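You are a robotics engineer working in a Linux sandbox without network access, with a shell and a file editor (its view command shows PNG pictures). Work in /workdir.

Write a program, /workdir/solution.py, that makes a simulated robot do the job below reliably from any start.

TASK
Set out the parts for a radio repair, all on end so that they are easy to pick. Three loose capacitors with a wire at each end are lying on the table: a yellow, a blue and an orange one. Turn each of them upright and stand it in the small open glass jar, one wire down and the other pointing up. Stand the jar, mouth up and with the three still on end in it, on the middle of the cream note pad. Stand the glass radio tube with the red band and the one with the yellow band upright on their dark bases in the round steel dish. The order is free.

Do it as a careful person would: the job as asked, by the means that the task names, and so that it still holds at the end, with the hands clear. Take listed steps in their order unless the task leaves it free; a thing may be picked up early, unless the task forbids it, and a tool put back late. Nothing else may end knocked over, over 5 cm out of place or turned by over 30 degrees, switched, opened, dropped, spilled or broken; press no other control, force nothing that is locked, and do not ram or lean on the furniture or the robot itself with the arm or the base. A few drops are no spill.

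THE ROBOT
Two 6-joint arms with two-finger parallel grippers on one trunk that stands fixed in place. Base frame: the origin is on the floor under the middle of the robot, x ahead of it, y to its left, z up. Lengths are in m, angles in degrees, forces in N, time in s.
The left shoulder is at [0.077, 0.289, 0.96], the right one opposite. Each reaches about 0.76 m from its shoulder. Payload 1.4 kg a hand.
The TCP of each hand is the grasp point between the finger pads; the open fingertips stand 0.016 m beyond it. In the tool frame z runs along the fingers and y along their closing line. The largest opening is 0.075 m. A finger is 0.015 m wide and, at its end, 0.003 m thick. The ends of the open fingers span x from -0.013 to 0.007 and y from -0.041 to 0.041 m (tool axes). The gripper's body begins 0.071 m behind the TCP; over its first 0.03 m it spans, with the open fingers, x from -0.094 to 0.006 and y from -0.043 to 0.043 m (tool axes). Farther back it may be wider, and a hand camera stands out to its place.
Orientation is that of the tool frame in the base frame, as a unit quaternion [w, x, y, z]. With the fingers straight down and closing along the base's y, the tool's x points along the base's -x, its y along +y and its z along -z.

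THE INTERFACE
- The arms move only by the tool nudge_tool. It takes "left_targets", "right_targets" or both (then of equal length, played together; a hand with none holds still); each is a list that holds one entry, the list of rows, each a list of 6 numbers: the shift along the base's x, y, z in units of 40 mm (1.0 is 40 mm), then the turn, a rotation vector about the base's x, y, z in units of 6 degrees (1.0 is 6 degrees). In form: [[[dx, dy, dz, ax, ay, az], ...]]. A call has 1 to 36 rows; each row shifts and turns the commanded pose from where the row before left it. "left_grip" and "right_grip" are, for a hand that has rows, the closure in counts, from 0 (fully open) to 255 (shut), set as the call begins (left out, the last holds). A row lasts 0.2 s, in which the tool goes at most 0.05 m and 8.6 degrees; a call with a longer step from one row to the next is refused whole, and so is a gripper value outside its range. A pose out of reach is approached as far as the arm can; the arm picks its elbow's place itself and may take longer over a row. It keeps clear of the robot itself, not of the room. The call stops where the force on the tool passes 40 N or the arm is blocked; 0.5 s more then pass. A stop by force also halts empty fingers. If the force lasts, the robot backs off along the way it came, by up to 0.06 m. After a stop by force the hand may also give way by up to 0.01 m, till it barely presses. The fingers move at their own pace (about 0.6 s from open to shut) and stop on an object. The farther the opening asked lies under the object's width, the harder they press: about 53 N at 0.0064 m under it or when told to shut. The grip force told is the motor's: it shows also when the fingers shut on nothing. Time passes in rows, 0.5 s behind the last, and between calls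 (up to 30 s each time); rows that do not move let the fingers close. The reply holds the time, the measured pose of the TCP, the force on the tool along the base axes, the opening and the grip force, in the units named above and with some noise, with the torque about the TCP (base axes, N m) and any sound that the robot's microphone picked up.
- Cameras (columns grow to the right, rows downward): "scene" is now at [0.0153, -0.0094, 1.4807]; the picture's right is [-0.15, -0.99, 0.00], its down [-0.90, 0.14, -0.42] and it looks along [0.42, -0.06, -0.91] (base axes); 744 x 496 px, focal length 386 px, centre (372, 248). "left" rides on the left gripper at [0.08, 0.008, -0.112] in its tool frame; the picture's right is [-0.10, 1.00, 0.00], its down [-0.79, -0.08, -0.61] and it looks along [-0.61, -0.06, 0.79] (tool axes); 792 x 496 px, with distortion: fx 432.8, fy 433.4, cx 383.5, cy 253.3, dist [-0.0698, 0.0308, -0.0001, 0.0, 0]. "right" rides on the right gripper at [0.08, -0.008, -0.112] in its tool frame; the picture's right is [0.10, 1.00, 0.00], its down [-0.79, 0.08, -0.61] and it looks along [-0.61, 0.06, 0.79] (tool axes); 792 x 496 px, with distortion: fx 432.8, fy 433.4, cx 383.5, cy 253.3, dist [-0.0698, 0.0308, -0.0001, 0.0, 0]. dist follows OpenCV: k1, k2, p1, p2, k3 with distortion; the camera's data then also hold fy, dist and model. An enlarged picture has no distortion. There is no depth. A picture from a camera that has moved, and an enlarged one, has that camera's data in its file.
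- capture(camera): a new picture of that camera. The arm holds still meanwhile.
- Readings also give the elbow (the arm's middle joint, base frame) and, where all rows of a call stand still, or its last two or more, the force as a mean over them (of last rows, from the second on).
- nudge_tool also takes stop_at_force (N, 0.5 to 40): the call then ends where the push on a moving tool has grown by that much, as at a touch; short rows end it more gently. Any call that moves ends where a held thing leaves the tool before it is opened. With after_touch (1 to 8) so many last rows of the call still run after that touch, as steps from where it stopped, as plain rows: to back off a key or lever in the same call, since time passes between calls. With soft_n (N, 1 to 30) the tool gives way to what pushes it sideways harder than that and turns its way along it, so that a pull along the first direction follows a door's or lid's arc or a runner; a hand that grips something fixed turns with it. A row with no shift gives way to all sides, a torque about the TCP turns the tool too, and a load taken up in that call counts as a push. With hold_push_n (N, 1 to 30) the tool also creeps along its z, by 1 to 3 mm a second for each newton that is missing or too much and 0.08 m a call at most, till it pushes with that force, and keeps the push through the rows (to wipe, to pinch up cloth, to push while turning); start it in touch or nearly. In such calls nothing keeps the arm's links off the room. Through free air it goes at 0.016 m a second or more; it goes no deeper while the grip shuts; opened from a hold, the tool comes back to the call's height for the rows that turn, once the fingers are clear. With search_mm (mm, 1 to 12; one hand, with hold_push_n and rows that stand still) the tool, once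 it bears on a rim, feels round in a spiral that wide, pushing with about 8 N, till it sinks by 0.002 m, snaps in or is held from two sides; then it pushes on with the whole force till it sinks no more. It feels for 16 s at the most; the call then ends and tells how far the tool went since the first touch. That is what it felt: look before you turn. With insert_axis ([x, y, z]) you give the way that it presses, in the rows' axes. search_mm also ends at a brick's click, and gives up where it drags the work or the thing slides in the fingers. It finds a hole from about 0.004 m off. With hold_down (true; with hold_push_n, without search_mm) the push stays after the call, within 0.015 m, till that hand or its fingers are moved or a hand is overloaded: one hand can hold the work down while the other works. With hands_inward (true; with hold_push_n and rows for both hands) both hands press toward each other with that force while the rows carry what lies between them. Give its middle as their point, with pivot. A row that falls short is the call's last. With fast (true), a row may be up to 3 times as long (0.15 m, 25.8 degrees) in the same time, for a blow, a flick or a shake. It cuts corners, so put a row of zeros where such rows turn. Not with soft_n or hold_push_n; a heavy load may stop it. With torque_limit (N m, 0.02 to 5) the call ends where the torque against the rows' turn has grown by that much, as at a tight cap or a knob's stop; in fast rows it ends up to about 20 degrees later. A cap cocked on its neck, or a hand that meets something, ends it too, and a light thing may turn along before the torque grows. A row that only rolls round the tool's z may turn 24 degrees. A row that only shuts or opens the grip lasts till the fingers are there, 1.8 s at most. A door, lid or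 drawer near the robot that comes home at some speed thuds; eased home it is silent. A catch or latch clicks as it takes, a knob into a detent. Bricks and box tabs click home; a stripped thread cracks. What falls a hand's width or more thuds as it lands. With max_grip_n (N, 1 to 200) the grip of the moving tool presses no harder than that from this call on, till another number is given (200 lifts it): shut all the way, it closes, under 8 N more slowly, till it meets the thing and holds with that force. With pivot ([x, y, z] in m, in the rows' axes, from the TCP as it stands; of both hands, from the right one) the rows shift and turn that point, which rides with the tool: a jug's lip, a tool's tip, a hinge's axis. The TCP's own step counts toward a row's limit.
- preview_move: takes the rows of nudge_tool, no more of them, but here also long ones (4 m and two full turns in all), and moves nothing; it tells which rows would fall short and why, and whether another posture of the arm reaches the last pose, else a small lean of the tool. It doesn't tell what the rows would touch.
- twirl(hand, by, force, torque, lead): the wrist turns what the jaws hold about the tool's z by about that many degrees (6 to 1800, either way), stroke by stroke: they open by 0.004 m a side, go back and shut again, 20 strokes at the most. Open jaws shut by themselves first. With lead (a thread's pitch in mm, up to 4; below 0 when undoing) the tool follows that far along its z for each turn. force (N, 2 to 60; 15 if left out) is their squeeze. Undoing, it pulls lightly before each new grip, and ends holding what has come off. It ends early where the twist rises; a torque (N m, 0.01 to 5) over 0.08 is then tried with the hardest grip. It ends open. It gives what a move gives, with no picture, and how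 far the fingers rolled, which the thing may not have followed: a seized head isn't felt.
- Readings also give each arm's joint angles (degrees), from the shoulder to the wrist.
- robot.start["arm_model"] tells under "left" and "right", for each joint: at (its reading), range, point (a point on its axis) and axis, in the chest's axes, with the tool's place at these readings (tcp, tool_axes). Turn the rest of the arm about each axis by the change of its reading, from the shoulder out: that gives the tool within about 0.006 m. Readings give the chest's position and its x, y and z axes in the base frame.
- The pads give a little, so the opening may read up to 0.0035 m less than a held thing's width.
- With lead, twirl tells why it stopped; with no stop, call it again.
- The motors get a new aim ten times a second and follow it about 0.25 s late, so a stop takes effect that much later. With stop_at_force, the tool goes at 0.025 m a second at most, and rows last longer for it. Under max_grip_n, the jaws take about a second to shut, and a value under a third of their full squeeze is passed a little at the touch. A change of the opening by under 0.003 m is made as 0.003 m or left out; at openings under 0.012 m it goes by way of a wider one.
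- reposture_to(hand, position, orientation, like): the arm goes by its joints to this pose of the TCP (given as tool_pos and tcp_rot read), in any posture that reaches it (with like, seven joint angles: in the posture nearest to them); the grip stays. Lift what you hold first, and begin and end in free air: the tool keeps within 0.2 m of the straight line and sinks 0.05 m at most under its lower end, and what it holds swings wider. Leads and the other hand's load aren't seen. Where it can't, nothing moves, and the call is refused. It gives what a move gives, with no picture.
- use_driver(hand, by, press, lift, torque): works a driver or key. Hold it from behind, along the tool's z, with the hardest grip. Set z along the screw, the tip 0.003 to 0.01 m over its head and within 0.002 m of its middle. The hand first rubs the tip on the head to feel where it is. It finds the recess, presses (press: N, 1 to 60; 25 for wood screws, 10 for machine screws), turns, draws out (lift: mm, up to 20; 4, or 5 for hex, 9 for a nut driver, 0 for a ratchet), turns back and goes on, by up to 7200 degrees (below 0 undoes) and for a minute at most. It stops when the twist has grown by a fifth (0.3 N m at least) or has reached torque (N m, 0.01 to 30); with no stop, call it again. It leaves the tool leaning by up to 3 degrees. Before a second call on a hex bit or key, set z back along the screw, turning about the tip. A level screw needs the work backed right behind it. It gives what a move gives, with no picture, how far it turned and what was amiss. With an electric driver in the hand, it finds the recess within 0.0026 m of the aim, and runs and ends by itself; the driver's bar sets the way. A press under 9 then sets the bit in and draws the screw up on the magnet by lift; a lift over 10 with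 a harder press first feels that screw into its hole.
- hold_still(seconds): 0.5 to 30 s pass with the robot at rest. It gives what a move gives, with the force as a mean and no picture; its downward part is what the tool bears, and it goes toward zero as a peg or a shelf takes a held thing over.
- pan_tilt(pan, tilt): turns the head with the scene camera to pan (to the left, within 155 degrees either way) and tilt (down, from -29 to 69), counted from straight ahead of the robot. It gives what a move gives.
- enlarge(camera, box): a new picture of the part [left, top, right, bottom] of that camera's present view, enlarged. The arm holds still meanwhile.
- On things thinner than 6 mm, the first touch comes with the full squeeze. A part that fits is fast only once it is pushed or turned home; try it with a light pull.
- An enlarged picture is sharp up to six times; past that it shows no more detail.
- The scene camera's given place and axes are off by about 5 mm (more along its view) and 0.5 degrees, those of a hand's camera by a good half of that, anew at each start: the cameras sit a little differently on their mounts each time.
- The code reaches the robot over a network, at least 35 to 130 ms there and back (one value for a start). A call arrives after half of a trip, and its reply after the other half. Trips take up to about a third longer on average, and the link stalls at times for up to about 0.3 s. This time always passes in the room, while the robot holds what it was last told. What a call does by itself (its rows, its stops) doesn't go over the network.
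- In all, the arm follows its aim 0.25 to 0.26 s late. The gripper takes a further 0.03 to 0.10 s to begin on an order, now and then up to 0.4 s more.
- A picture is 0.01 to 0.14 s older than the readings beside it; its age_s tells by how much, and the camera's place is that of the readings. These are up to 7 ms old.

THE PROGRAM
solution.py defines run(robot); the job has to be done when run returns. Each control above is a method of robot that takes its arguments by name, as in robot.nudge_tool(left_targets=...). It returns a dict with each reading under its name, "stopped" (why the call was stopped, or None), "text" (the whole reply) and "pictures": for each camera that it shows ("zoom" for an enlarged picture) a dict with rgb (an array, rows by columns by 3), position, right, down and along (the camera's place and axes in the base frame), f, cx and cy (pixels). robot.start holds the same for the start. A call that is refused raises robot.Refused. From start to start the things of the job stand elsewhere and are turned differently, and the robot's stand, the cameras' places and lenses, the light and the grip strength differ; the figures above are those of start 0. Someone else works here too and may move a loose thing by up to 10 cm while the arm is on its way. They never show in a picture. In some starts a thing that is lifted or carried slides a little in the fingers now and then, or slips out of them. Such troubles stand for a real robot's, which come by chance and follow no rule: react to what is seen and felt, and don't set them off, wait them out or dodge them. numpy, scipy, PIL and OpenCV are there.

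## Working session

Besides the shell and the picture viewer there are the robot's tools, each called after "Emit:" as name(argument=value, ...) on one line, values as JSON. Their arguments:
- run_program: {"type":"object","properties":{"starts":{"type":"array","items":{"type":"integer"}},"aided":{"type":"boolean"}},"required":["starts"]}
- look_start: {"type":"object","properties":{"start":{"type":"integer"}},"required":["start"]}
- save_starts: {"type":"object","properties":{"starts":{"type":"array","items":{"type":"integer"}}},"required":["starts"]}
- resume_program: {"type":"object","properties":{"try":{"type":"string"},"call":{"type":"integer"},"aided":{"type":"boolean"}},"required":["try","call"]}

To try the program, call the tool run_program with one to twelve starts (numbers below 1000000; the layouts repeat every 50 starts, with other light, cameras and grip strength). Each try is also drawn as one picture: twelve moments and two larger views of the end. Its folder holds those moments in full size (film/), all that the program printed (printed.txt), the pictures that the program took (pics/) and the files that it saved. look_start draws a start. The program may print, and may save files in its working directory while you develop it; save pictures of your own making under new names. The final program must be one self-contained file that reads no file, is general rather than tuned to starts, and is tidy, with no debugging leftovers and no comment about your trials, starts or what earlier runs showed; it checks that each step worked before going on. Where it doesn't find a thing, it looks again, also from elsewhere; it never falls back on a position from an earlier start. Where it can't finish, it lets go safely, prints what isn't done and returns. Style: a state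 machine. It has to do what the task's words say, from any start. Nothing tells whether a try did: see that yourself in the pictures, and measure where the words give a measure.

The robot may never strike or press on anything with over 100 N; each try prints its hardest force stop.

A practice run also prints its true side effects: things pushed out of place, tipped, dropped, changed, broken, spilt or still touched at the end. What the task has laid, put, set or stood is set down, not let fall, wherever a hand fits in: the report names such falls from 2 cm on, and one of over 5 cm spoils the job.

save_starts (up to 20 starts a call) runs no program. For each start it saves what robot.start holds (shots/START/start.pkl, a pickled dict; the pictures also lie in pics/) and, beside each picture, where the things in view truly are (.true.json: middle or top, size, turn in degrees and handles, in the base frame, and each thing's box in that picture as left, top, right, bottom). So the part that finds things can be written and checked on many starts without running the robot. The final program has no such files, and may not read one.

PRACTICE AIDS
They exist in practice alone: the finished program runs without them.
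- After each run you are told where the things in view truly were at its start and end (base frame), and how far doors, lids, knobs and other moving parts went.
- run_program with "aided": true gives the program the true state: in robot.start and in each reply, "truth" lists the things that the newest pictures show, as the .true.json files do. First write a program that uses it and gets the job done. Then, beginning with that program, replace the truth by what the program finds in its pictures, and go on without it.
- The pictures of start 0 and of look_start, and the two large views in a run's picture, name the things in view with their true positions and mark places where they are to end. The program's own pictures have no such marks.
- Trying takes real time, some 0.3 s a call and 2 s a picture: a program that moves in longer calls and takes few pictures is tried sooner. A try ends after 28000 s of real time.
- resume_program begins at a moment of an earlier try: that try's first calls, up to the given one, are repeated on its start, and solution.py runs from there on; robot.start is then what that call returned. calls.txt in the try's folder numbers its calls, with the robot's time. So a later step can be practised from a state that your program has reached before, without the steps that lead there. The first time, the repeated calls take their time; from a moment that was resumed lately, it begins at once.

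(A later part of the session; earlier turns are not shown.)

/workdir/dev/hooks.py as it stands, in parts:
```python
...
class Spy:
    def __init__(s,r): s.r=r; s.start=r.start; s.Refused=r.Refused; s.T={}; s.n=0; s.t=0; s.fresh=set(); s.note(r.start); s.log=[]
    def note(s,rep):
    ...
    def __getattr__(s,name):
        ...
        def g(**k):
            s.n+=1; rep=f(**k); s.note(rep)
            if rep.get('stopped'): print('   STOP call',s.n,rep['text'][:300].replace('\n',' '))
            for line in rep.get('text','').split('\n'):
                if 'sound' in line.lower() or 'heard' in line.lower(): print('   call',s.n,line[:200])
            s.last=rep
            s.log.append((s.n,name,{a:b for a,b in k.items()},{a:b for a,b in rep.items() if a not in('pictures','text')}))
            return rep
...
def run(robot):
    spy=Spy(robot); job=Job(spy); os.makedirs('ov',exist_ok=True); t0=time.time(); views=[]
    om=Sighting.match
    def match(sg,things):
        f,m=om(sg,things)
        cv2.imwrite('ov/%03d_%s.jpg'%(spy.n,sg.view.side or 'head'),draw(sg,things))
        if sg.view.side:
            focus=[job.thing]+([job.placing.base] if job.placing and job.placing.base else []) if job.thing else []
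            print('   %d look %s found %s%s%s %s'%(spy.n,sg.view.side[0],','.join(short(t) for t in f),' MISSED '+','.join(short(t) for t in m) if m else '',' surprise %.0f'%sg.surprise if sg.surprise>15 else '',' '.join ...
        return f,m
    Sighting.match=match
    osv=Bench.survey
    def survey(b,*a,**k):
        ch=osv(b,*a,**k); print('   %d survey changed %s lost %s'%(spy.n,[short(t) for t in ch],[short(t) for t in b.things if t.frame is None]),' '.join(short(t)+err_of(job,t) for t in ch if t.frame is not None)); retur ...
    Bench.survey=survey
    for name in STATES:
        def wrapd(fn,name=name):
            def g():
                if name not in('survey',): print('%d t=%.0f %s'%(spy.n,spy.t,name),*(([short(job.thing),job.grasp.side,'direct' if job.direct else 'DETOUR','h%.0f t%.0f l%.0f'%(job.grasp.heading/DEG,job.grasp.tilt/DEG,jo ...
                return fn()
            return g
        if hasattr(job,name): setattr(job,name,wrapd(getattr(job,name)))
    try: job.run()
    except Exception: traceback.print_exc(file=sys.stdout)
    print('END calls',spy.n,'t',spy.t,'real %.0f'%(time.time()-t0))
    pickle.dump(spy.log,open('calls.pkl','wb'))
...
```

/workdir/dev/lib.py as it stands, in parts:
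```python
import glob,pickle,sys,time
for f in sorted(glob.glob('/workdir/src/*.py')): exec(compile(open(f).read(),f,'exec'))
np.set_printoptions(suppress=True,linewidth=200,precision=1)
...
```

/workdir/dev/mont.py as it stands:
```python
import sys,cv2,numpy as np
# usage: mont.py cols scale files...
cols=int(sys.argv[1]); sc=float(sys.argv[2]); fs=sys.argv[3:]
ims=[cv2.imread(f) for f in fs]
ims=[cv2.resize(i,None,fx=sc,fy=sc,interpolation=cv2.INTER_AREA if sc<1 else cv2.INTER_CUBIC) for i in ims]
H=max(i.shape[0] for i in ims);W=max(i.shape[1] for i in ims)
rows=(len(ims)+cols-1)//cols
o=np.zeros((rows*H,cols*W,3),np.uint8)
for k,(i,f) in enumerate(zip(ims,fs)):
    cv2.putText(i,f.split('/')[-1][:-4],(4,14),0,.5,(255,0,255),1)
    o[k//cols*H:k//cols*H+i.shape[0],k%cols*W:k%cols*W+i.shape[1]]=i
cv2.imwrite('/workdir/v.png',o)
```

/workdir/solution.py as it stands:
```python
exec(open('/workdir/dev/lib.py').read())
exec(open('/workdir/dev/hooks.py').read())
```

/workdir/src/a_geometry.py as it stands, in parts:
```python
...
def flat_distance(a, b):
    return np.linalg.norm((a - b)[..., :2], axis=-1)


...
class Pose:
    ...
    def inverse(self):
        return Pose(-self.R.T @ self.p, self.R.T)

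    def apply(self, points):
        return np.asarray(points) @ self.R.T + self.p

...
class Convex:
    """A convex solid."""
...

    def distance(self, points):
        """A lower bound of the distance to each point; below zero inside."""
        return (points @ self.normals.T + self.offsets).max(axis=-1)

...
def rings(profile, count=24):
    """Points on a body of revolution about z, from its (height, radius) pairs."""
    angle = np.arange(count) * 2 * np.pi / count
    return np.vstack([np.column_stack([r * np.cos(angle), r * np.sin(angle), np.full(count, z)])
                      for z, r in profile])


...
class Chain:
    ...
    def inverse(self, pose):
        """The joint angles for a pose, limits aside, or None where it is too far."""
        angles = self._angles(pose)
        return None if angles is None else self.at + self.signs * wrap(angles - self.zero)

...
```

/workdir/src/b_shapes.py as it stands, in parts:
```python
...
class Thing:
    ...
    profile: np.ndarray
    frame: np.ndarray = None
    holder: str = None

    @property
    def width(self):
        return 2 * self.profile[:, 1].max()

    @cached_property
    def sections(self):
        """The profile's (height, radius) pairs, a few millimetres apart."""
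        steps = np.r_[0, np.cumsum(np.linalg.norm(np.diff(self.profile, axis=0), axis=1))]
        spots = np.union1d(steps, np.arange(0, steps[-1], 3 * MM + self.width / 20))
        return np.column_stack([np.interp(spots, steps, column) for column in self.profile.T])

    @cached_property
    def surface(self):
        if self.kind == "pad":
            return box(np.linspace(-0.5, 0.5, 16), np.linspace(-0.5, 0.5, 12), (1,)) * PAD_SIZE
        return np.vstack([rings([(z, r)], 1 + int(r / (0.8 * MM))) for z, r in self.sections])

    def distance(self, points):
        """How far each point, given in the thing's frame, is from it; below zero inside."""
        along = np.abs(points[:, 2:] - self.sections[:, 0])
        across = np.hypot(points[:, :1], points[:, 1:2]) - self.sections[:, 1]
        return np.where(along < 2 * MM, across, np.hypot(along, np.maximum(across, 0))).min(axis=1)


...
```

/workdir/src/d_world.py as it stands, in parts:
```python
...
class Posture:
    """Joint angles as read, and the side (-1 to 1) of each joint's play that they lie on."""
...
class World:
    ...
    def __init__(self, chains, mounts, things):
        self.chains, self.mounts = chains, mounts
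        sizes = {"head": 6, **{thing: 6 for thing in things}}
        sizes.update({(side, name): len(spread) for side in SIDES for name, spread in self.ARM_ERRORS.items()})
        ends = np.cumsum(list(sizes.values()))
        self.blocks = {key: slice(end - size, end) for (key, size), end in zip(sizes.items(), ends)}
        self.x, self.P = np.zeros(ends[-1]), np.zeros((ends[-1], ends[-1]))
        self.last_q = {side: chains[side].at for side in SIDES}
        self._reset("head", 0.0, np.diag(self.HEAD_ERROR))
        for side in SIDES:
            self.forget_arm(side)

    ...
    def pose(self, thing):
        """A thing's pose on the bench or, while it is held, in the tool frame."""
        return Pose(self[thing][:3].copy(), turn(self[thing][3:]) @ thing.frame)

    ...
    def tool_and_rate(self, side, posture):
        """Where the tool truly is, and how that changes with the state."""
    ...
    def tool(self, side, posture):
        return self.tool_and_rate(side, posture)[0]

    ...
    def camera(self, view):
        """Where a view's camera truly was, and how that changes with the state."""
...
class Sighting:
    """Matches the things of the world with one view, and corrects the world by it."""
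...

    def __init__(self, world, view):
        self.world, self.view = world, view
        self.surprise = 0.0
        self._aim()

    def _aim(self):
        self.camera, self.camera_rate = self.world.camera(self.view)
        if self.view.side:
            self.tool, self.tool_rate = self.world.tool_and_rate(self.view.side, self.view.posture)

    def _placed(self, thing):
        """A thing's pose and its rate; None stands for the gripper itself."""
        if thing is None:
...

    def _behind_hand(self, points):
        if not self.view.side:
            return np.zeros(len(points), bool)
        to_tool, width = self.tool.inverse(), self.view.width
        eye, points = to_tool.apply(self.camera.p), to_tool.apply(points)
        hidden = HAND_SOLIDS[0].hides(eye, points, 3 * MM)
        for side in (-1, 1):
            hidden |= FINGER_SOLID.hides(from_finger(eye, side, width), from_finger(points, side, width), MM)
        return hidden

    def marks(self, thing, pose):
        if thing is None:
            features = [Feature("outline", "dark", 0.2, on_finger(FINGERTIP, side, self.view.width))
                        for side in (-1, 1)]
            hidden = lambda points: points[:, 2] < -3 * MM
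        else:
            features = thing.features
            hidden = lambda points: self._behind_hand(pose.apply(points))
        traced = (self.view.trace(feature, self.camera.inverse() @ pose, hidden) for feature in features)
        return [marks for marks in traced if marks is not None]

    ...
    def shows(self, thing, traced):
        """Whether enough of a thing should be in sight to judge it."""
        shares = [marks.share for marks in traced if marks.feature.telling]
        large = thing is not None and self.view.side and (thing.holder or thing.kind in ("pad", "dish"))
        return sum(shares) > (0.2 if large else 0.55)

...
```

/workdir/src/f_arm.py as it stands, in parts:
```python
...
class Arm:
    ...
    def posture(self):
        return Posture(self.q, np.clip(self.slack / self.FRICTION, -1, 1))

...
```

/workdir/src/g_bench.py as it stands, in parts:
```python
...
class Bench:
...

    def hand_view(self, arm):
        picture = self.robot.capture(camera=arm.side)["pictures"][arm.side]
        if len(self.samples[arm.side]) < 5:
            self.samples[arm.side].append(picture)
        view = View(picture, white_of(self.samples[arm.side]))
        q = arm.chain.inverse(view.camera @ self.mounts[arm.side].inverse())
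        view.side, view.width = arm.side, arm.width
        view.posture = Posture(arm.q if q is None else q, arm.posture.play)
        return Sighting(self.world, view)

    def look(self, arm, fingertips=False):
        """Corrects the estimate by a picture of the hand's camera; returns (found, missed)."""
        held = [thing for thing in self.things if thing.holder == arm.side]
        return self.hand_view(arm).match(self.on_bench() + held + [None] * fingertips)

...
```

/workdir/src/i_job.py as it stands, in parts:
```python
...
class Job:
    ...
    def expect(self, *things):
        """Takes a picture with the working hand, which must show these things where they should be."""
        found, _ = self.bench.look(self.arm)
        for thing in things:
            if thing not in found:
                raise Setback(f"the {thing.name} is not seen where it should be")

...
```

Emit:
run_program(starts=[0], aided=true)

```text
start 0: the program ran to its end; ended at 304 s after 164 calls; force stops 0; side effects: capacitor is still touched; picture: runs/010_start0/film.png
truly, at the start (base frame, m): electrolytic capacitor middle [0.415, 0.092, 0.766], turned 88.0 degrees; nut jar top [0.541, -0.055, 0.764], turned 9.0 degrees; dipped film capacitor middle [0.443, -0.192, 0.767], turned -176.0 degrees; polyester capacitor middle [0.518, 0.117, 0.765], turned -16.0 degrees; small glass jar middle [0.541, -0.055, 0.786], turned 9.0 degrees; stock list pad middle [0.452, 0.267, 0.762], turned -60.0 degrees; six-volt radio tube middle [0.546, -0.156, 0.802], turned -133.0 degrees; four-volt radio tube middle [0.546, -0.263, 0.807], turned -24.0 degrees; steel parts dish middle [0.49, -0.414, 0.781], turned 124.0 degrees; old paper capacitor middle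 [0.635, -0.285, 0.768], turned -80.0 degrees; jar lid middle [0.62, 0.25, 0.766], turned -90.0 degrees; large carbon resistor middle [0.635, -0.05, 0.764], turned -82.0 degrees
truly, at the end (base frame, m): electrolytic capacitor middle [0.415, 0.092, 0.766], turned 88.0 degrees; nut jar top [0.454, 0.267, 0.768], turned 46.0 degrees; dipped film capacitor middle [0.465, 0.264, 0.882], turned -18.0 degrees; polyester capacitor middle [0.518, 0.117, 0.765], turned -16.0 degrees; small glass jar middle [0.454, 0.267, 0.79], turned 46.0 degrees; stock list pad middle [0.452, 0.267, 0.762], turned -60.0 degrees; six-volt radio tube middle [0.516, -0.421, 0.816], turned -160.0 degrees; dish top [0.49, -0.414, 0.774], turned 124.0 degrees; four-volt radio tube middle [0.484, -0.387, 0.821], turned -73.0 degrees; jar lid middle [0.62, 0.25, 0.766], turned -90.0 degrees; dial cord middle [0.751, 0.164, 0.761]; disc capacitor bag middle [0.784, 0.355, 0.775], turned -94.0 degrees; steel parts dish middle [0.49, -0.414, 0.781], turned 124.0 degrees; blue resistor bag middle [0.757, 0.488, 0.769], turned -117.0 degrees; sponge middle [0.55, -0.59, 0.776]; large carbon resistor middle [0.635, -0.05, 0.764], turned -82.0 degrees
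truly, parts that move: tester test key slides from 0 (shut) to 2 (open) mm: -0 at the start, -0 to -0 on the way, -0 at the end; tester range dial turns from 0 (shut) to 120 (open) degrees: 0 at the start, 0 to 0 on the way, 0 at the end; parts scale tare button slides from 0 (shut) to 2 (open) mm: -0 at the start, -0 to -0 on the way, -0 at the end; left sprung contact slides from 0 (shut) to 1 (open) mm: -0 at the start, -0 to -0 on the way, -0 at the end
Y 
   34 survey changed [] lost [] 
34 t=82 approach tR right direct h17 t30 l0
   37 look r found cY,jar,tR,tY tR(-5.8 -1.2 0.0)
   39 look r found jar,tR,tY tR(-5.7 -1.2 0.0)
39 t=92 take
   43 look r found jar,tR tR(-5.7 -1.2 0.1)
   47 look r found jar,tR tR(-5.8 -1.0 0.4 tilt 1/0)
47 t=104 carry w 30.7
   49 look r found tY,dish,tR tR(-6.9 -2.3 -1.3 tilt 0/1) dish(-8.4 -2.0 0.0)
49 t=111 set_down
   57 look r found dish,tR tR(-7.0 -3.2 -0.9 tilt 0/1) dish(-8.5 -2.1 0.0)
touch [ 0.6  0.3 -0.9]
59 t=125 release
   62 look r found tR,tY,dish tR(-6.6 -2.3 -0.9) dish(-10.0 -2.1 0.0)
   65 survey changed [] lost [] 
65 t=133 approach tY right direct h4 t30 l0
   68 look r found jar,tR,tY tY(-7.2 -1.6 -0.1) dish(-9.6 -1.8 0.0)
   70 look r found tY tY(-7.3 -1.6 -0.1) dish(-9.6 -1.9 0.0)
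70 t=142 take
   77 look r found tY tY(-7.3 -1.6 -0.1) dish(-9.6 -1.9 0.0)
   84 look r found tY tY(-6.1 -1.7 -1.6 tilt 0/1) dish(-9.6 -1.9 0.0)
84 t=164 carry w 30.7
   86 look r found dish,tY MISSED tR tY(-8.3 -4.7 -1.8 tilt 0/0) dish(-9.6 -1.8 0.0)
86 t=169 set_down
   93 look r found dish,tY MISSED tR tY(-8.0 -4.6 -1.9 tilt 0/0) dish(-9.6 -1.8 0.0)
touch [ 2.1  0.3 -1.9]
99 t=187 release
   102 look r found tY,dish MISSED tR tY(-8.3 -2.9 -1.9) dish(-9.8 -1.6 0.0)
   105 survey changed [] lost [] 
105 t=195 approach jar left direct h-37 t40 l0
   108 look l found cO,jar,tR,tY,dish jar(-6.5 0.0 -0.5) dish(-10.2 -1.3 0.0)
   110 look l found jar,tR,tY,dish jar(-6.6 0.0 -0.5) dish(-10.0 -1.2 0.0)
110 t=206 take
   117 look l found jar,tR,dish jar(-6.6 0.0 -0.5) dish
   123 look l found tR,dish,jar jar(-6.5 1.7 0.4 tilt 0/1) dish
123 t=225 carry w 46.8
   125 look l found cY,pad,jar jar(-3.7 2.8 -0.1 tilt 0/1) pad(-4.7 3.4 0.2)
125 t=231 set_down
   131 look l found cY,pad,jar jar(-3.4 1.5 -1.4 tilt 0/0) pad(-4.8 2.9 0.3)
touch [ 3.  -0.6 -1.8]
135 t=244 release
   138 look l found cY,jar,pad jar(-2.7 1.9 -1.5) pad(-6.0 2.8 0.2)
   141 survey changed [] lost [] 
141 t=252 approach cO left direct h0 t46 l-8
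   144 look l found cO,dish cO(-7.6 -0.6 0.1) pad(-5.2 2.6 0.2)
   146 look l found cO,tY,dish MISSED tR cO(-7.6 -0.5 0.1) pad(-5.2 2.4 0.2)
146 t=270 take
   153 look l found cO cO(-7.6 -0.4 0.2) pad(-5.2 2.1 0.2)
   161 look l found cO cO(-5.8 -0.0 2.3 tilt 90/0) pad(-5.2 2.1 0.2)
161 t=292 carry w 13.6
   164 look l found pad,cO cO(-6.1 2.6 -1.2 tilt 8/87) jar(-3.4 1.6 -1.5)
Setback: the jar is not seen where it should be.
164 t=304 recover
END calls 164 t 303.6 real 281
```

```bash
cd /workdir && python3 dev/mont.py 2 1 runs/010_start0/ov/{093_right,146_left,153_left,161_left,164_left,131_left}.jpg; head -22 runs/010_start0/printed.txt
```

```text
0 t=0 prepare
   5 survey changed ['dish', 'pad', 'tY', 'tR', 'jar', 'cY', 'cO', 'cB'] lost [] dish(-8.5 -0.8 0.0) pad(-5.5 1.1 0.0) tY(-7.2 -1.5 0.0) tR(-7.0 -1.2 0.0) jar(-7.3 -0.7 -0.0) cY(-5.5 0.1 -0.0) cO(-6.8 -1.4 -0.0) cB(-6.2 0.4 -0.0)
5 t=8 calibrate
   7 look l found cB,jar,tR,pad,dish,fing 
   9 look l found cB,cY,jar,tR,pad,fing 
   11 look l found cB,pad,fing 
   13 look l found cB,jar,pad 
   15 look l found cB,cO,cY,dish 
   17 look l found cB,pad 
   21 look r found cB,cO,cY,tR,tY,fing 
   23 look r found cB,cO,cY,jar,tR,tY,pad,fing 
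   25 look r found cO,jar,tR,fing 
   27 look r found cB,cO,cY,tR,pad 
   29 look r found cO,jar,tR,tY,dish 
   31 look r found cO,tR,tY 
   34 survey changed [] lost [] 
34 t=82 approach tR right direct h17 t30 l0
   37 look r found cY,jar,tR,tY tR(-5.8 -1.2 0.0)
   39 look r found jar,tR,tY tR(-5.7 -1.2 0.0)
39 t=92 take
   43 look r found jar,tR tR(-5.7 -1.2 0.1)
   47 look r found jar,tR tR(-5.8 -1.0 0.4 tilt 1/0)
```

View /workdir/v.png

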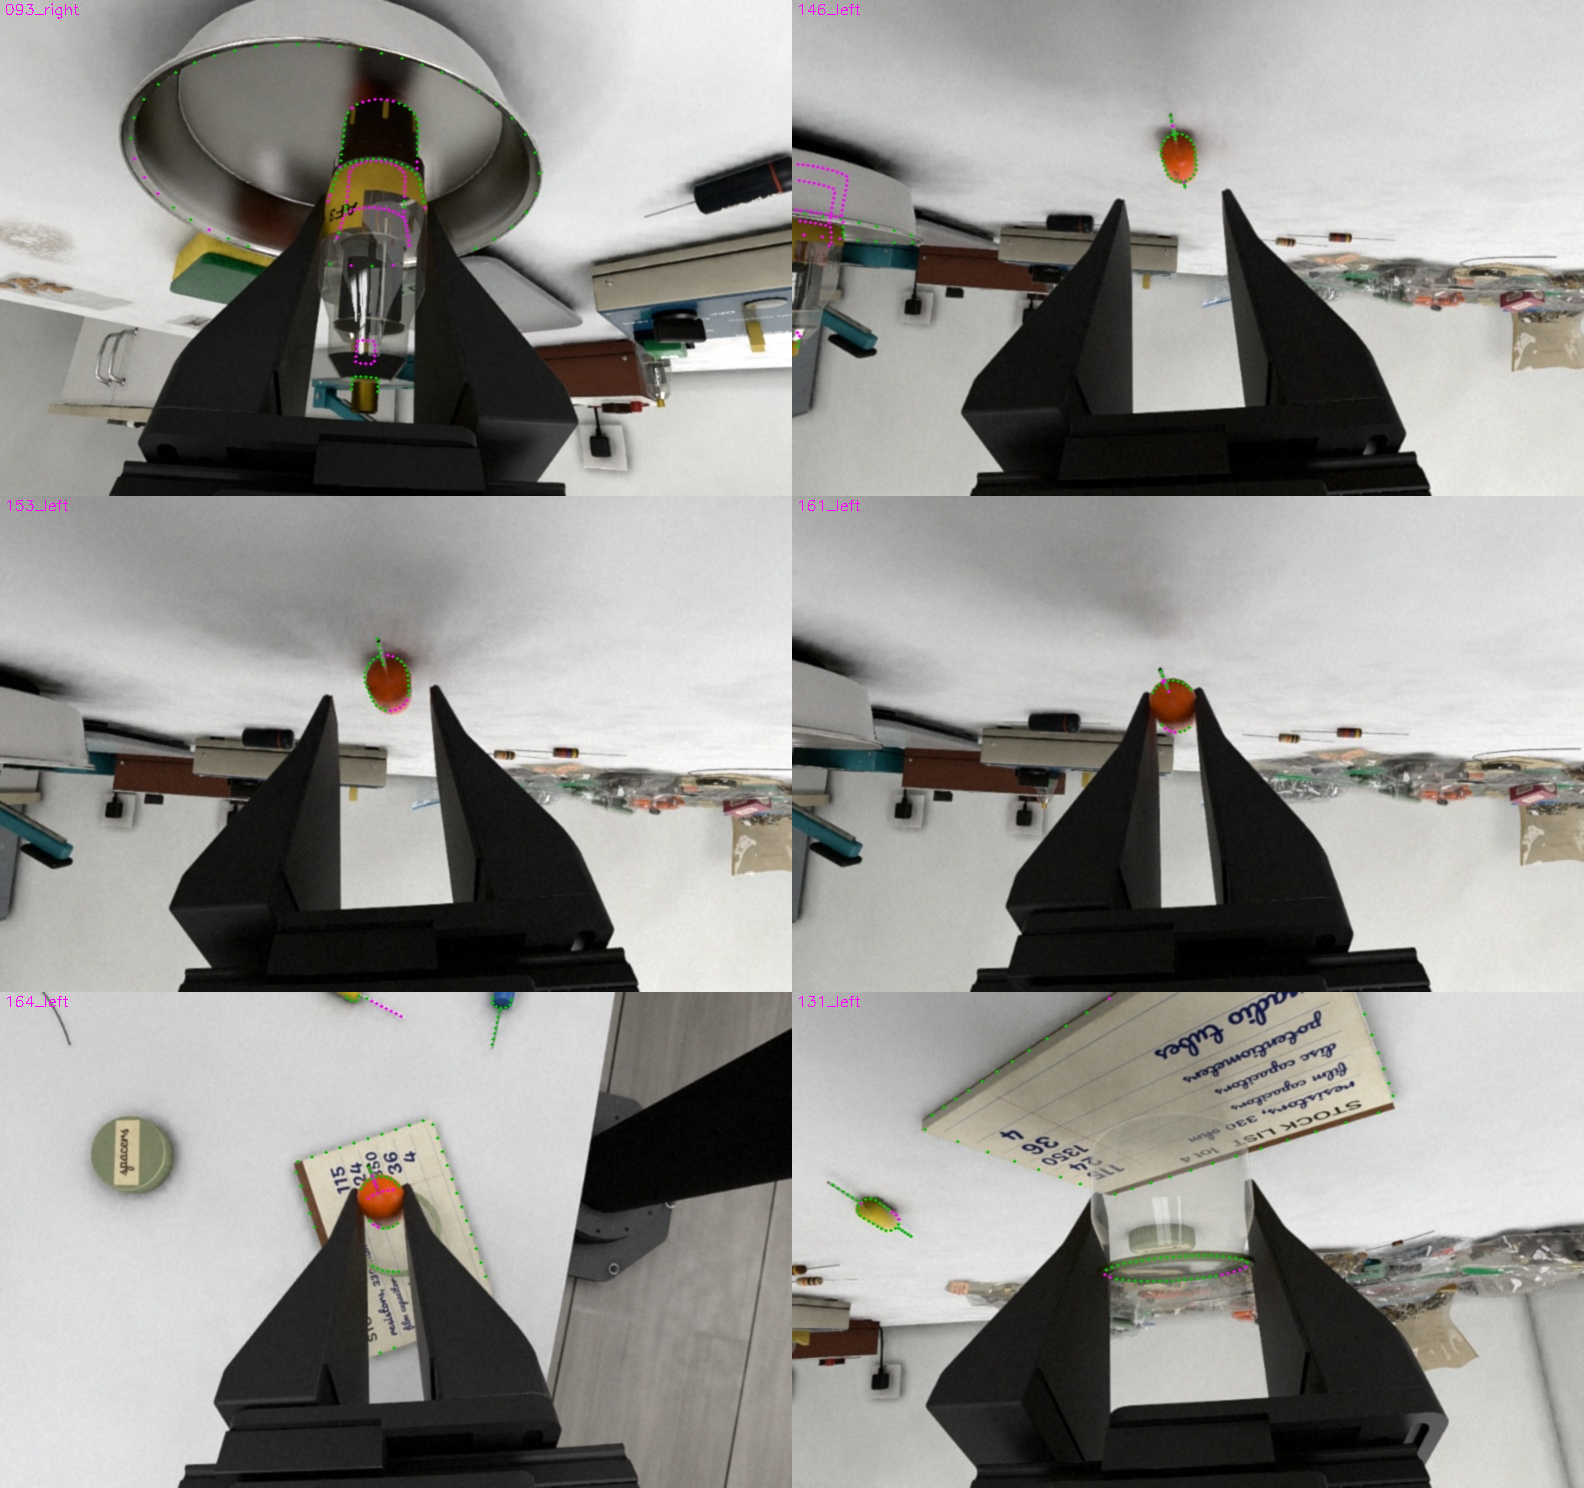

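```bash
cd /workdir && ls runs/010_start0/pics | tail -8; python3 - <<'EOF'
import pickle,cv2,glob,numpy as np
L=pickle.load(open('runs/010_start0/calls.pkl','rb'))
for n,name,k,r in L:
    if n in(153,161,164):
        print(n,[t for t in r['truth'] if 'dipped' in t['name']])
fs=sorted(glob.glob('runs/010_start0/pics/*_left.png'))[-3:]
ims=[cv2.resize(cv2.imread(f)[120:300,300:460],None,fx=3.3,fy=3.3,interpolation=cv2.INTER_CUBIC) for f in fs]
ov=[cv2.resize(cv2.imread('runs/010_start0/ov/%d_left.jpg'%n)[120:300,300:460],None,fx=3.3,fy=3.3,interpolation=cv2.INTER_CUBIC) for n in(153,161,164)]
cv2.imwrite('v.png',np.vstack([np.hstack(ims),np.hstack(ov)]))
EOF
sed -n 146,164p runs/010_start0/calls.txt | cut -c1-170
```

```text
176_left.json
176_left.png
183_left.json
183_left.png
192_left.json
192_left.png
196_left.json
196_left.png
153 [{'name': 'dipped film capacitor', 'centre': [0.443, -0.192, 0.767], 'size': [0.093, 0.014, 0.015], 'yaw': -176.0, 'tilt': 0, 'foot_top_z': [0.76, 0.775]}]
161 [{'name': 'dipped film capacitor', 'centre': [0.441, -0.19, 0.79], 'size': [0.093, 0.014, 0.015], 'yaw': -176.0, 'tilt': 0, 'foot_top_z': [0.782, 0.798]}]
164 [{'name': 'dipped film capacitor', 'centre': [0.465, 0.264, 0.882], 'size': [0.093, 0.014, 0.015], 'yaw': -18.0, 'tilt': 87, 'foot_top_z': [0.835, 0.93]}]
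146 269.7 s capture
147 271.3 s nudge_tool
148 272.6 s nudge_tool
149 274.0 s nudge_tool
150 275.3 s nudge_tool
151 277.3 s nudge_tool
152 278.6 s nudge_tool
153 278.7 s capture
154 280.1 s nudge_tool
155 281.5 s nudge_tool
156 283.0 s nudge_tool
157 284.4 s nudge_tool
158 285.9 s nudge_tool
159 289.9 s nudge_tool
160 291.9 s nudge_tool
161 291.9 s capture
162 300.3 s nudge_tool
163 303.6 s nudge_tool
164 303.6 s capture
```

View /workdir/v.png

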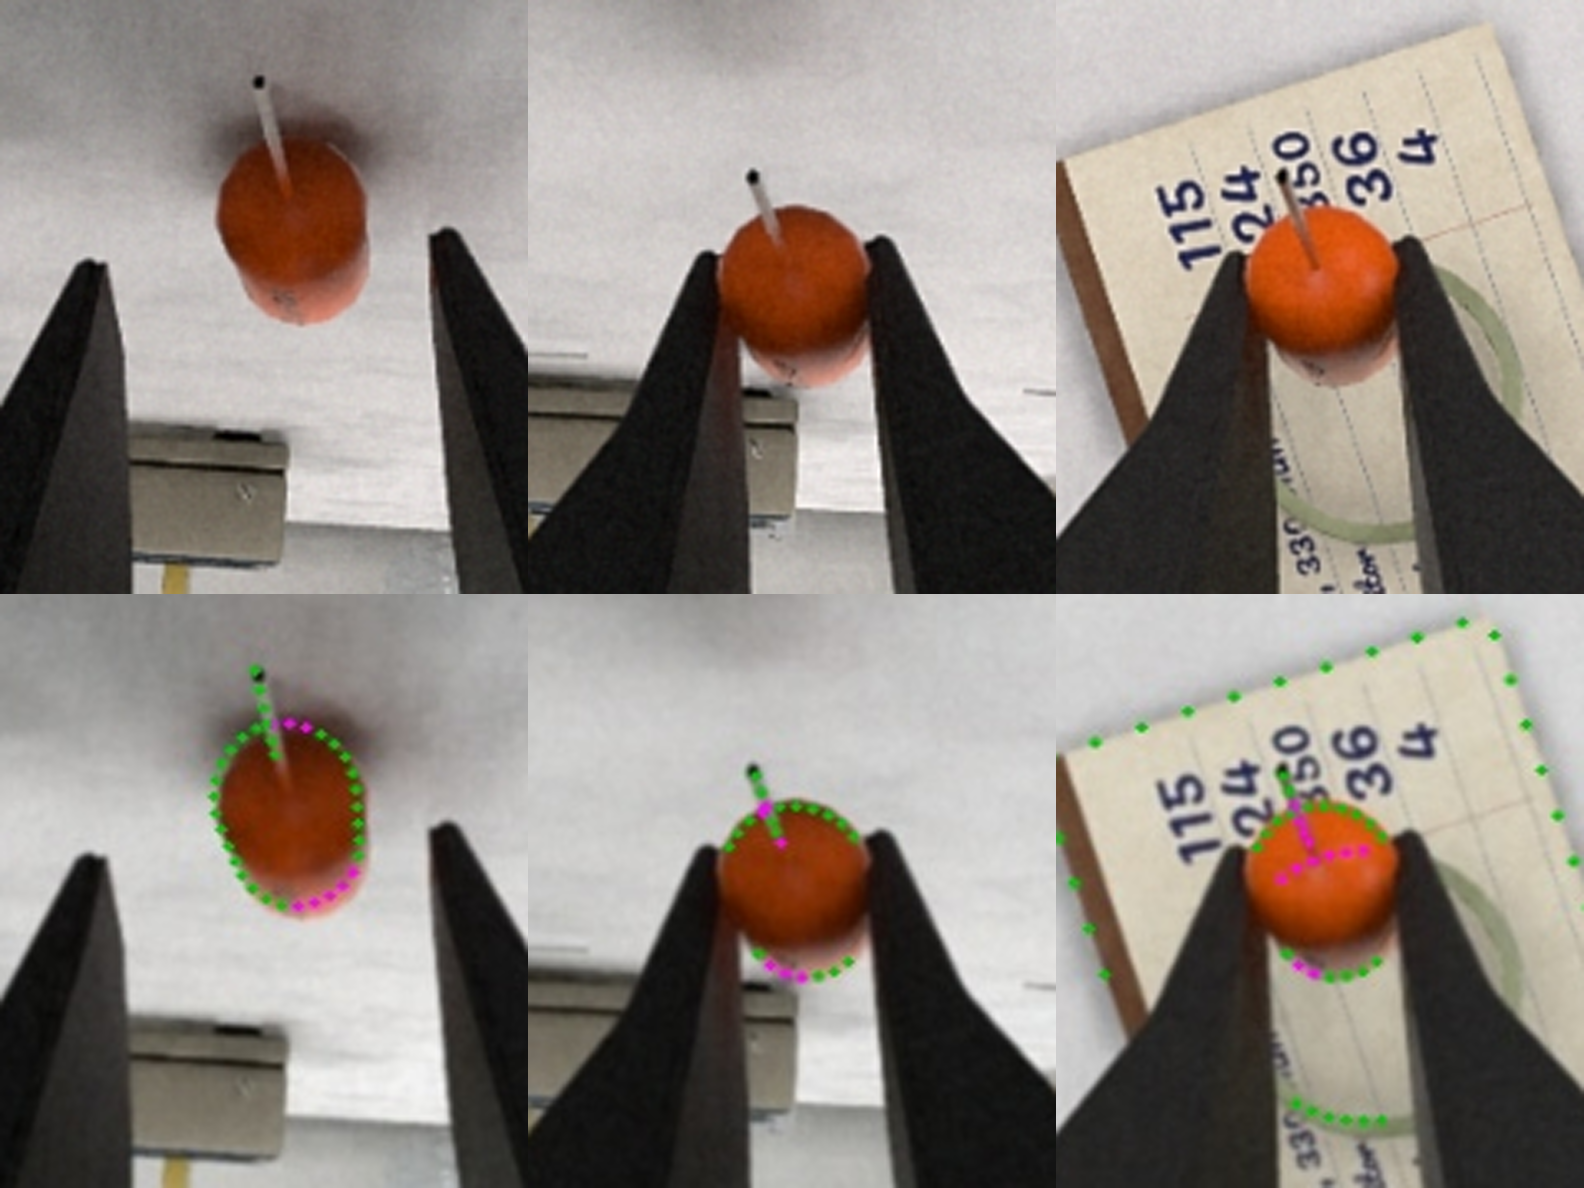

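```bash
cd /workdir && cat > dev/ed.py <<'EOF'
def sub(f,a,b,c=1):
    f='/workdir/'+f if '/' in f else [g for g in __import__('glob').glob('/workdir/src/*.py') if g.split('/')[-1].startswith(f)][0]
    s=open(f).read(); assert a in s,(f,a); open(f,'w').write(s.replace(a,b,c))
EOF
python3 - <<'EOF'
exec(open('/workdir/dev/ed.py').read())
sub('b','''    def distance(self, points):
        """How far each point, given''','''    @cached_property
    def body(self):
        return Convex(rings(self.profile[self.profile[:, 1] > 0], 12))

    def hides(self, eye, points):
        """Whether it lies between the eye and each point, both given in its frame."""
        if self.kind in ("jar", "pad"):
            return np.zeros(len(points), bool)
        hidden = self.body.hides(eye, points)
        if self.kind == "dish" and eye[2] > DISH_RIM[0]:
            at_rim = eye + (points - eye) * (eye[2] - DISH_RIM[0]) / np.maximum(eye[2] - points[:, 2:], MM)
            hidden &= np.maximum(flat_distance(at_rim, 0), flat_distance(points, 0)) > DISH_RIM[1]
        return hidden

    def distance(self, points):
        """How far each point, given''')
sub('d','''        self.chains, self.mounts = chains, mounts
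''','''        self.chains, self.mounts, self.things = chains, mounts, things
''')
sub('d','''            self.tool, self.tool_rate = self.world.tool_and_rate(self.view.side, self.view.posture)
''','''            self.tool, self.tool_rate = self.world.tool_and_rate(self.view.side, self.view.posture)
        self.screens = {thing: self._placed(thing)[0].inverse() for thing in self.world.things
                        if thing.frame is not None and thing.holder in (None, self.view.side)}
''')
sub('d','''    def _behind_hand(self, points):
        if not self.view.side:
            return np.zeros(len(points), bool)
        to_tool, width = self.tool.inverse(), self.view.width
        eye, points = to_tool.apply(self.camera.p), to_tool.apply(points)
        hidden = HAND_SOLIDS[0].hides(eye, points, 3 * MM)
''','''    def _hidden(self, thing, points):
        """Which of a thing's points lie behind another thing or behind the gripper."""
        hidden = np.zeros(len(points), bool)
        for other, to_other in self.screens.items():
            if other is not thing:
                hidden |= other.hides(to_other.apply(self.camera.p), to_other.apply(points))
        if not self.view.side:
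            return hidden
        to_tool, width = self.tool.inverse(), self.view.width
        eye, points = to_tool.apply(self.camera.p), to_tool.apply(points)
        hidden |= HAND_SOLIDS[0].hides(eye, points, 3 * MM)
''')
sub('d','self._behind_hand(pose.apply(points))','self._hidden(thing, pose.apply(points))')
sub('d','''        large = thing is not None and self.view.side and (thing.holder or thing.kind in ("pad", "dish"))
        return sum(shares) > (0.2 if large else 0.55)''','''        return sum(shares) > (0.12 if thing in self.wanted else 0.55)''')
sub('d','''    def __init__(self, world, view):
        self.world, self.view = world, view
''','''    def __init__(self, world, view, wanted=()):
        self.world, self.view, self.wanted = world, view, wanted
''')
sub('d','''        """Whether enough of a thing should be in sight to judge it."""''','''        """Whether enough of a thing should be in sight to judge it; a little will do for those wanted."""''')
sub('g','def hand_view(self, arm):','def hand_view(self, arm, wanted=()):')
sub('g','''        view.posture = Posture(arm.q if q is None else q, arm.posture.play)
        return Sighting(self.world, view)''','''        view.posture = Posture(arm.q if q is None else q, arm.posture.play)
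        return Sighting(self.world, view, wanted)''')
sub('g','def look(self, arm, fingertips=False):','def look(self, arm, wanted=(), fingertips=False):')
sub('g','self.hand_view(arm).match','self.hand_view(arm, wanted).match')
sub('i','self.bench.look(self.arm)','self.bench.look(self.arm, things)')
sub('dev/hooks.py','s.n+=1; rep=f(**k);','s.n+=1; t0=time.time(); rep=f(**k); s.tm[name]=s.tm.get(name,0)+time.time()-t0;')
sub('dev/hooks.py','s.log=[]','s.log=[]; s.tm={}')
sub('dev/hooks.py',"'real %.0f'%(time.time()-t0))","'real %.0f'%(time.time()-t0),{k:round(v) for k,v in spy.tm.items()})")
EOF
python3 -c "exec(open('solution.py').read())"
```

```text
(no output)
```

Emit:
run_program(starts=[0,1], aided=true)

```text
start 0: the program ran to its end; ended at 302 s after 164 calls; force stops 0; side effects: capacitor is still touched; picture: runs/011_start0/film.png
truly, at the start (base frame, m): electrolytic capacitor middle [0.415, 0.092, 0.766], turned 88.0 degrees; nut jar top [0.541, -0.055, 0.764], turned 9.0 degrees; dipped film capacitor middle [0.443, -0.192, 0.767], turned -176.0 degrees; polyester capacitor middle [0.518, 0.117, 0.765], turned -16.0 degrees; small glass jar middle [0.541, -0.055, 0.786], turned 9.0 degrees; stock list pad middle [0.452, 0.267, 0.762], turned -60.0 degrees; six-volt radio tube middle [0.546, -0.156, 0.802], turned -133.0 degrees; four-volt radio tube middle [0.546, -0.263, 0.807], turned -24.0 degrees; steel parts dish middle [0.49, -0.414, 0.781], turned 124.0 degrees; old paper capacitor middle [0.635, -0.285, 0.768], turned -80.0 degrees; jar lid middle [0.62, 0.25, 0.766], turned -90.0 degrees; large carbon resistor middle [0.635, -0.05, 0.764], turned -82.0 degrees
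truly, at the end (base frame, m): electrolytic capacitor middle [0.415, 0.092, 0.766], turned 88.0 degrees; nut jar top [0.452, 0.267, 0.768], turned 46.0 degrees; dipped film capacitor middle [0.461, 0.265, 0.876], turned -12.0 degrees; polyester capacitor middle [0.518, 0.117, 0.765], turned -16.0 degrees; small glass jar middle [0.452, 0.267, 0.79], turned 46.0 degrees; stock list pad middle [0.452, 0.267, 0.762], turned -60.0 degrees; six-volt radio tube middle [0.514, -0.421, 0.816], turned -157.0 degrees; dish top [0.49, -0.414, 0.774], turned 124.0 degrees; four-volt radio tube middle [0.481, -0.386, 0.821], turned -73.0 degrees; jar lid middle [0.62, 0.25, 0.766], turned -90.0 degrees; dial cord middle [0.751, 0.164, 0.761]; disc capacitor bag middle [0.784, 0.355, 0.775], turned -94.0 degrees; steel parts dish middle [0.49, -0.414, 0.781], turned 124.0 degrees; blue resistor bag middle [0.757, 0.488, 0.769], turned -117.0 degrees; sponge middle [0.55, -0.59, 0.776]; large carbon resistor middle [0.635, -0.05, 0.764], turned -82.0 degrees
truly, parts that move: tester test key slides from 0 (shut) to 2 (open) mm: -0 at the start, -0 to -0 on the way, -0 at the end; tester range dial turns from 0 (shut) to 120 (open) degrees: 0 at the start, 0 to 0 on the way, 0 at the end; parts scale tare button slides from 0 (shut) to 2 (open) mm: -0 at the start, -0 to -0 on the way, -0 at the end; left sprung contact slides from 0 (shut) to 1 (open) mm: -0 at the start, -0 to -0 on the way, -0 at the end
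 r found cY,jar,tR,tY tR(-5.4 -1.3 -0.0)
   39 look r found jar,tR,tY tR(-5.5 -1.2 0.0)
39 t=92 take
   44 look r found jar,tR tR(-5.5 -1.2 0.0)
   47 look r found jar,tR tR(-5.2 -2.0 -0.5 tilt 1/1)
47 t=105 carry w 30.7
   49 look r found tY,dish,tR tR(-5.6 -1.9 -1.2 tilt 1/1) dish(-8.8 -2.0 0.0)
49 t=112 set_down
   57 look r found tR tR(-6.2 -2.3 -1.3 tilt 0/1) dish(-8.8 -2.0 0.0)
touch [ 0.3 -1.1 -1.2]
59 t=128 release
   62 look r found tR,tY tR(-5.7 -3.1 -1.2) dish(-9.8 -2.1 0.0)
   65 survey changed [] lost [] 
65 t=135 approach tY right direct h4 t30 l0
   68 look r found jar,tR,tY tY(-6.7 -1.9 -0.1) dish(-9.4 -1.6 0.0)
   70 look r found tY tY(-6.7 -2.0 -0.0) dish(-9.4 -1.5 0.0)
70 t=145 take
   78 look r found tY tY(-6.7 -2.0 -0.0) dish(-9.4 -1.5 0.0)
   85 look r found tY tY(-5.2 -3.0 -1.2 tilt 1/0) dish(-9.4 -1.5 0.0)
85 t=167 carry w 30.7
   87 look r found dish,tY tY(-7.5 -4.5 -3.1 tilt 1/1) dish(-9.3 -1.5 0.0)
87 t=172 set_down
   94 look r found dish,tY tY(-6.2 -4.3 -3.3 tilt 1/0) dish(-9.8 -1.5 0.1)
touch [ 1.2 -0.7 -2.7]
100 t=191 release
   103 look r found tR,tY,dish tY(-5.8 -4.4 -2.6) dish(-9.9 -1.5 0.1)
   106 survey changed [] lost [] 
106 t=198 approach jar left direct h-37 t40 l0
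   109 look l found cO,jar,tR,tY,dish jar(-5.7 -0.4 -0.5) dish(-9.9 -1.2 0.1)
   111 look l found jar,tR,tY jar(-5.6 -0.4 -0.5) dish(-9.8 -1.2 0.1)
111 t=209 take
   120 look l found jar,tR jar(-5.7 -0.4 -0.5) dish
   127 look l found tR,jar jar(-6.1 1.0 -0.1 tilt 2/0) dish
127 t=232 carry w 47.0
   129 look l found cY,pad,jar jar(-3.0 2.9 -0.7 tilt 0/2) pad(-3.8 3.4 0.2)
129 t=237 set_down
   134 look l found cY,pad,jar jar(-3.3 2.9 -1.1 tilt 1/1) pad(-3.9 2.8 0.2)
touch [ 0.4 -0.7 -1.5]
139 t=250 release
   142 look l found cY,jar,pad jar(-2.3 2.2 -1.2) pad(-5.4 2.5 0.2)
   145 survey changed [] lost [] 
145 t=258 approach cO left direct h0 t46 l-8
   148 look l found cO,tR cO(-6.7 -1.2 0.0) pad(-4.5 2.4 0.2)
   150 look l found cO cO(-6.8 -1.1 0.1) pad(-4.5 2.1 0.2)
150 t=275 take
   154 look l found cO cO(-6.8 -1.0 0.1) pad(-4.5 1.8 0.2)
   158 look l found cO cO(-5.8 0.4 0.4 tilt 89/3) pad(-4.5 1.8 0.2)
158 t=288 carry w 13.3
   161 look l found jar,pad,cO cO(-4.9 2.3 -2.1 tilt 7/87) jar(-3.1 2.0 -1.1)
161 t=299 insert
   164 look l found pad,cO cO(-5.2 2.6 -2.0 tilt 7/87) jar(-3.1 1.9 -1.1)
Setback: the jar is not seen where it should be.
164 t=302 recover
END calls 164 t 301.7 real 288 {'nudge_tool': 229, 'pan_tilt': 1, 'enlarge': 7, 'capture': 37}

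start 1: the program ran to its end; ended at 280 s after 145 calls; force stops 0; side effects: capacitor is still touched; picture: runs/011_start1/film.png
truly, at the start (base frame, m): electrolytic capacitor middle [0.358, 0.203, 0.766], turned -136.0 degrees; nut jar top [0.347, 0.125, 0.764], turned -1.0 degrees; dipped film capacitor middle [0.379, -0.082, 0.767], turned 78.0 degrees; polyester capacitor middle [0.43, 0.189, 0.765], turned 76.0 degrees; small glass jar middle [0.347, 0.125, 0.786], turned -1.0 degrees; stock list pad middle [0.439, 0.344, 0.762], turned -77.0 degrees; six-volt radio tube middle [0.446, -0.037, 0.802], turned 156.0 degrees; dish top [0.41, -0.318, 0.774], turned -45.0 degrees; four-volt radio tube middle [0.546, -0.296, 0.807], turned 10.0 degrees; steel parts dish middle [0.41, -0.318, 0.781], turned -45.0 degrees; large carbon resistor middle [0.585, 0.05, 0.764], turned -82.0 degrees; old paper capacitor middle [0.585, -0.185, 0.768], turned -80.0 degrees; jar lid middle [0.57, 0.35, 0.766], turned -90.0 degrees; film resistor middle [0.635, 0.015, 0.764], turned -102.0 degrees; tester test key middle [0.691, -0.184, 0.8], slid to -0.0 (shut 0.0, open 0.002); tester range dial middle [0.693, -0.234, 0.808], turned to 0.0 degrees (shut 0.0, open 120.0)
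truly, at the end (base frame, m): electrolytic capacitor middle [0.358, 0.203, 0.766], turned -136.0 degrees; nut jar top [0.442, 0.345, 0.768], turned 31.0 degrees; dipped film capacitor middle [0.439, 0.347, 0.878], turned 142.0 degrees; polyester capacitor middle [0.43, 0.189, 0.765], turned 76.0 degrees; small glass jar middle [0.442, 0.345, 0.79], turned 31.0 degrees; stock list pad middle [0.439, 0.344, 0.762], turned -77.0 degrees; six-volt radio tube middle [0.438, -0.321, 0.816], turned 123.0 degrees; dish top [0.41, -0.318, 0.774], turned -45.0 degrees; four-volt radio tube middle [0.4, -0.292, 0.821], turned -5.0 degrees; jar lid middle [0.57, 0.35, 0.766], turned -90.0 degrees; dial cord middle [0.701, 0.264, 0.761]; disc capacitor bag middle [0.734, 0.455, 0.775], turned -94.0 degrees; steel parts dish middle [0.41, -0.318, 0.781], turned -45.0 degrees; sponge middle [0.5, -0.49, 0.776]; large carbon resistor middle [0.585, 0.05, 0.764], turned -82.0 degrees; dial cable card middle [0.786, 0.318, 0.769], turned -97.0 degrees
truly, parts that move: tester test key slides from 0 (shut) to 2 (open) mm: -0 at the start, -0 to -0 on the way, -0 at the end; tester range dial turns from 0 (shut) to 120 (open) degrees: 0 at the start, 0 to 0 on the way, 0 at the end; parts scale tare button slides from 0 (shut) to 2 (open) mm: -0 at the start, -0 to -0 on the way, -0 at the end; left sprung contact slides from 0 (shut) to 1 (open) mm: -0 at the start, -0 to -0 on the way, -0 at the end
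 right direct h34 t30 l0
   37 look r found cY,jar,tR,pad MISSED cB tR(1.7 -6.1 0.0)
   39 look r found cY,tR,pad MISSED cB tR(1.7 -6.1 -0.0)
39 t=96 take
   43 look r found cY,tR,pad tR(1.7 -6.0 -0.0)
   46 look r found cY,pad,tR tR(2.8 -6.1 -1.0 tilt 1/0)
46 t=108 carry w 30.6
   48 look r found dish,tR tR(2.0 -8.0 -2.0 tilt 0/1) dish(-0.5 -8.0 0.0)
48 t=113 set_down
   51 look r found tR tR(2.5 -9.0 -2.0 tilt 0/1) dish(-0.5 -8.0 0.0)
touch [ 3.7 -0.2 -2.1]
56 t=125 release
   59 look r found tR,tY tR(3.7 -7.7 -2.0) dish(-2.4 -7.6 0.0)
   62 survey changed [] lost [] 
62 t=133 approach tY right direct h-15 t30 l0
   65 look r found tR,tY tY(0.9 -8.0 -0.1) dish(-1.4 -7.2 0.0)
   67 look r found tY MISSED tR tY(0.9 -8.1 -0.1) dish(-1.5 -7.2 0.0)
67 t=143 take
   76 look r found tY tY(0.8 -8.1 -0.1) dish(-1.5 -7.1 0.0)
   79 look r found tY tY(1.4 -7.9 -1.2 tilt 0/0) dish(-1.5 -7.1 0.0)
79 t=162 carry w 30.4
   81 look r found dish,tY tY(2.1 -7.4 -1.8 tilt 1/0) dish(-1.4 -7.3 0.0)
81 t=167 set_down
   87 look r found dish,tY tY(1.8 -8.0 -2.5 tilt 1/0) dish(-1.3 -7.0 0.1)
touch [ 3.   1.3 -2.8]
90 t=180 release
   93 look r found tR,tY,dish tY(1.1 -7.8 -2.7) dish(-2.0 -6.7 0.1)
   96 survey changed [] lost [] 
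96 t=188 approach jar left direct h-32 t30 l0
   99 look l found cB,cY,jar,tY,dish jar(0.9 -3.8 -0.5) dish(-2.2 -6.6 0.1)
   101 look l found cB,cO,cY,jar,tY jar(1.0 -3.7 -0.6) dish(-2.2 -6.5 0.1)
101 t=199 take
   109 look l found cB,cY,jar,tY jar(1.1 -3.8 -0.6) dish(-2.1 -6.5 0.1)
   112 look l found cB,cO,cY,tY,dish,jar jar(2.7 -4.0 -1.0 tilt 1/0) dish(-2.1 -6.5 0.1)
112 t=216 carry w 48.4
   114 look l found pad,jar jar(3.8 -2.6 -1.4 tilt 0/1) pad(2.7 -2.3 0.2)
114 t=220 set_down
   119 look l found pad,jar jar(3.9 -1.9 -2.3 tilt 0/1) pad(2.7 -2.3 0.2)
touch [ 3.9 -0.2 -2.4]
122 t=232 release
   125 look l found jar,pad jar(4.7 -2.8 -2.2) pad(1.5 -2.5 0.2)
   128 survey changed [] lost [] 
128 t=240 approach cO left direct h0 t40 l0
   131 look l found cO,tR,dish cO(0.0 -5.8 0.1) pad(2.1 -2.6 0.2)
   133 look l found cO cO(0.0 -5.8 0.1) pad(2.1 -2.6 0.2)
133 t=256 take
   135 look l found cO cO(0.0 -5.8 0.1) pad(2.1 -2.6 0.2)
   143 look l found tR,cO cO(-0.3 -7.5 -0.9 tilt 90/0) pad(2.1 -2.7 0.2)
143 t=272 carry w 13.0
   145 look l found cO cO(3.2 -3.7 -0.6 tilt 7/86) jar(4.2 -2.8 -2.1)
Setback: the jar is not seen where it should be.
145 t=280 recover
END calls 145 t 280.0 real 264 {'nudge_tool': 205, 'pan_tilt': 1, 'enlarge': 7, 'capture': 37}
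```

```bash
cd /workdir; ls -l --time-style=full-iso runs/011_start*/calls.pkl runs/011_start*/ov/005_head.jpg | cut -c30-; python3 dev/mont.py 2 1 runs/011_start0/ov/164_left.jpg runs/011_start1/ov/{145_left,037_right,067_right}.jpg
```

```text
66 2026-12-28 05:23:23.144605428 +0000 runs/011_start0/calls.pkl
37 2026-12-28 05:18:43.629554959 +0000 runs/011_start0/ov/005_head.jpg
05 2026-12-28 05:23:04.174372990 +0000 runs/011_start1/calls.pkl
02 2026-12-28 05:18:49.141616372 +0000 runs/011_start1/ov/005_head.jpg
```

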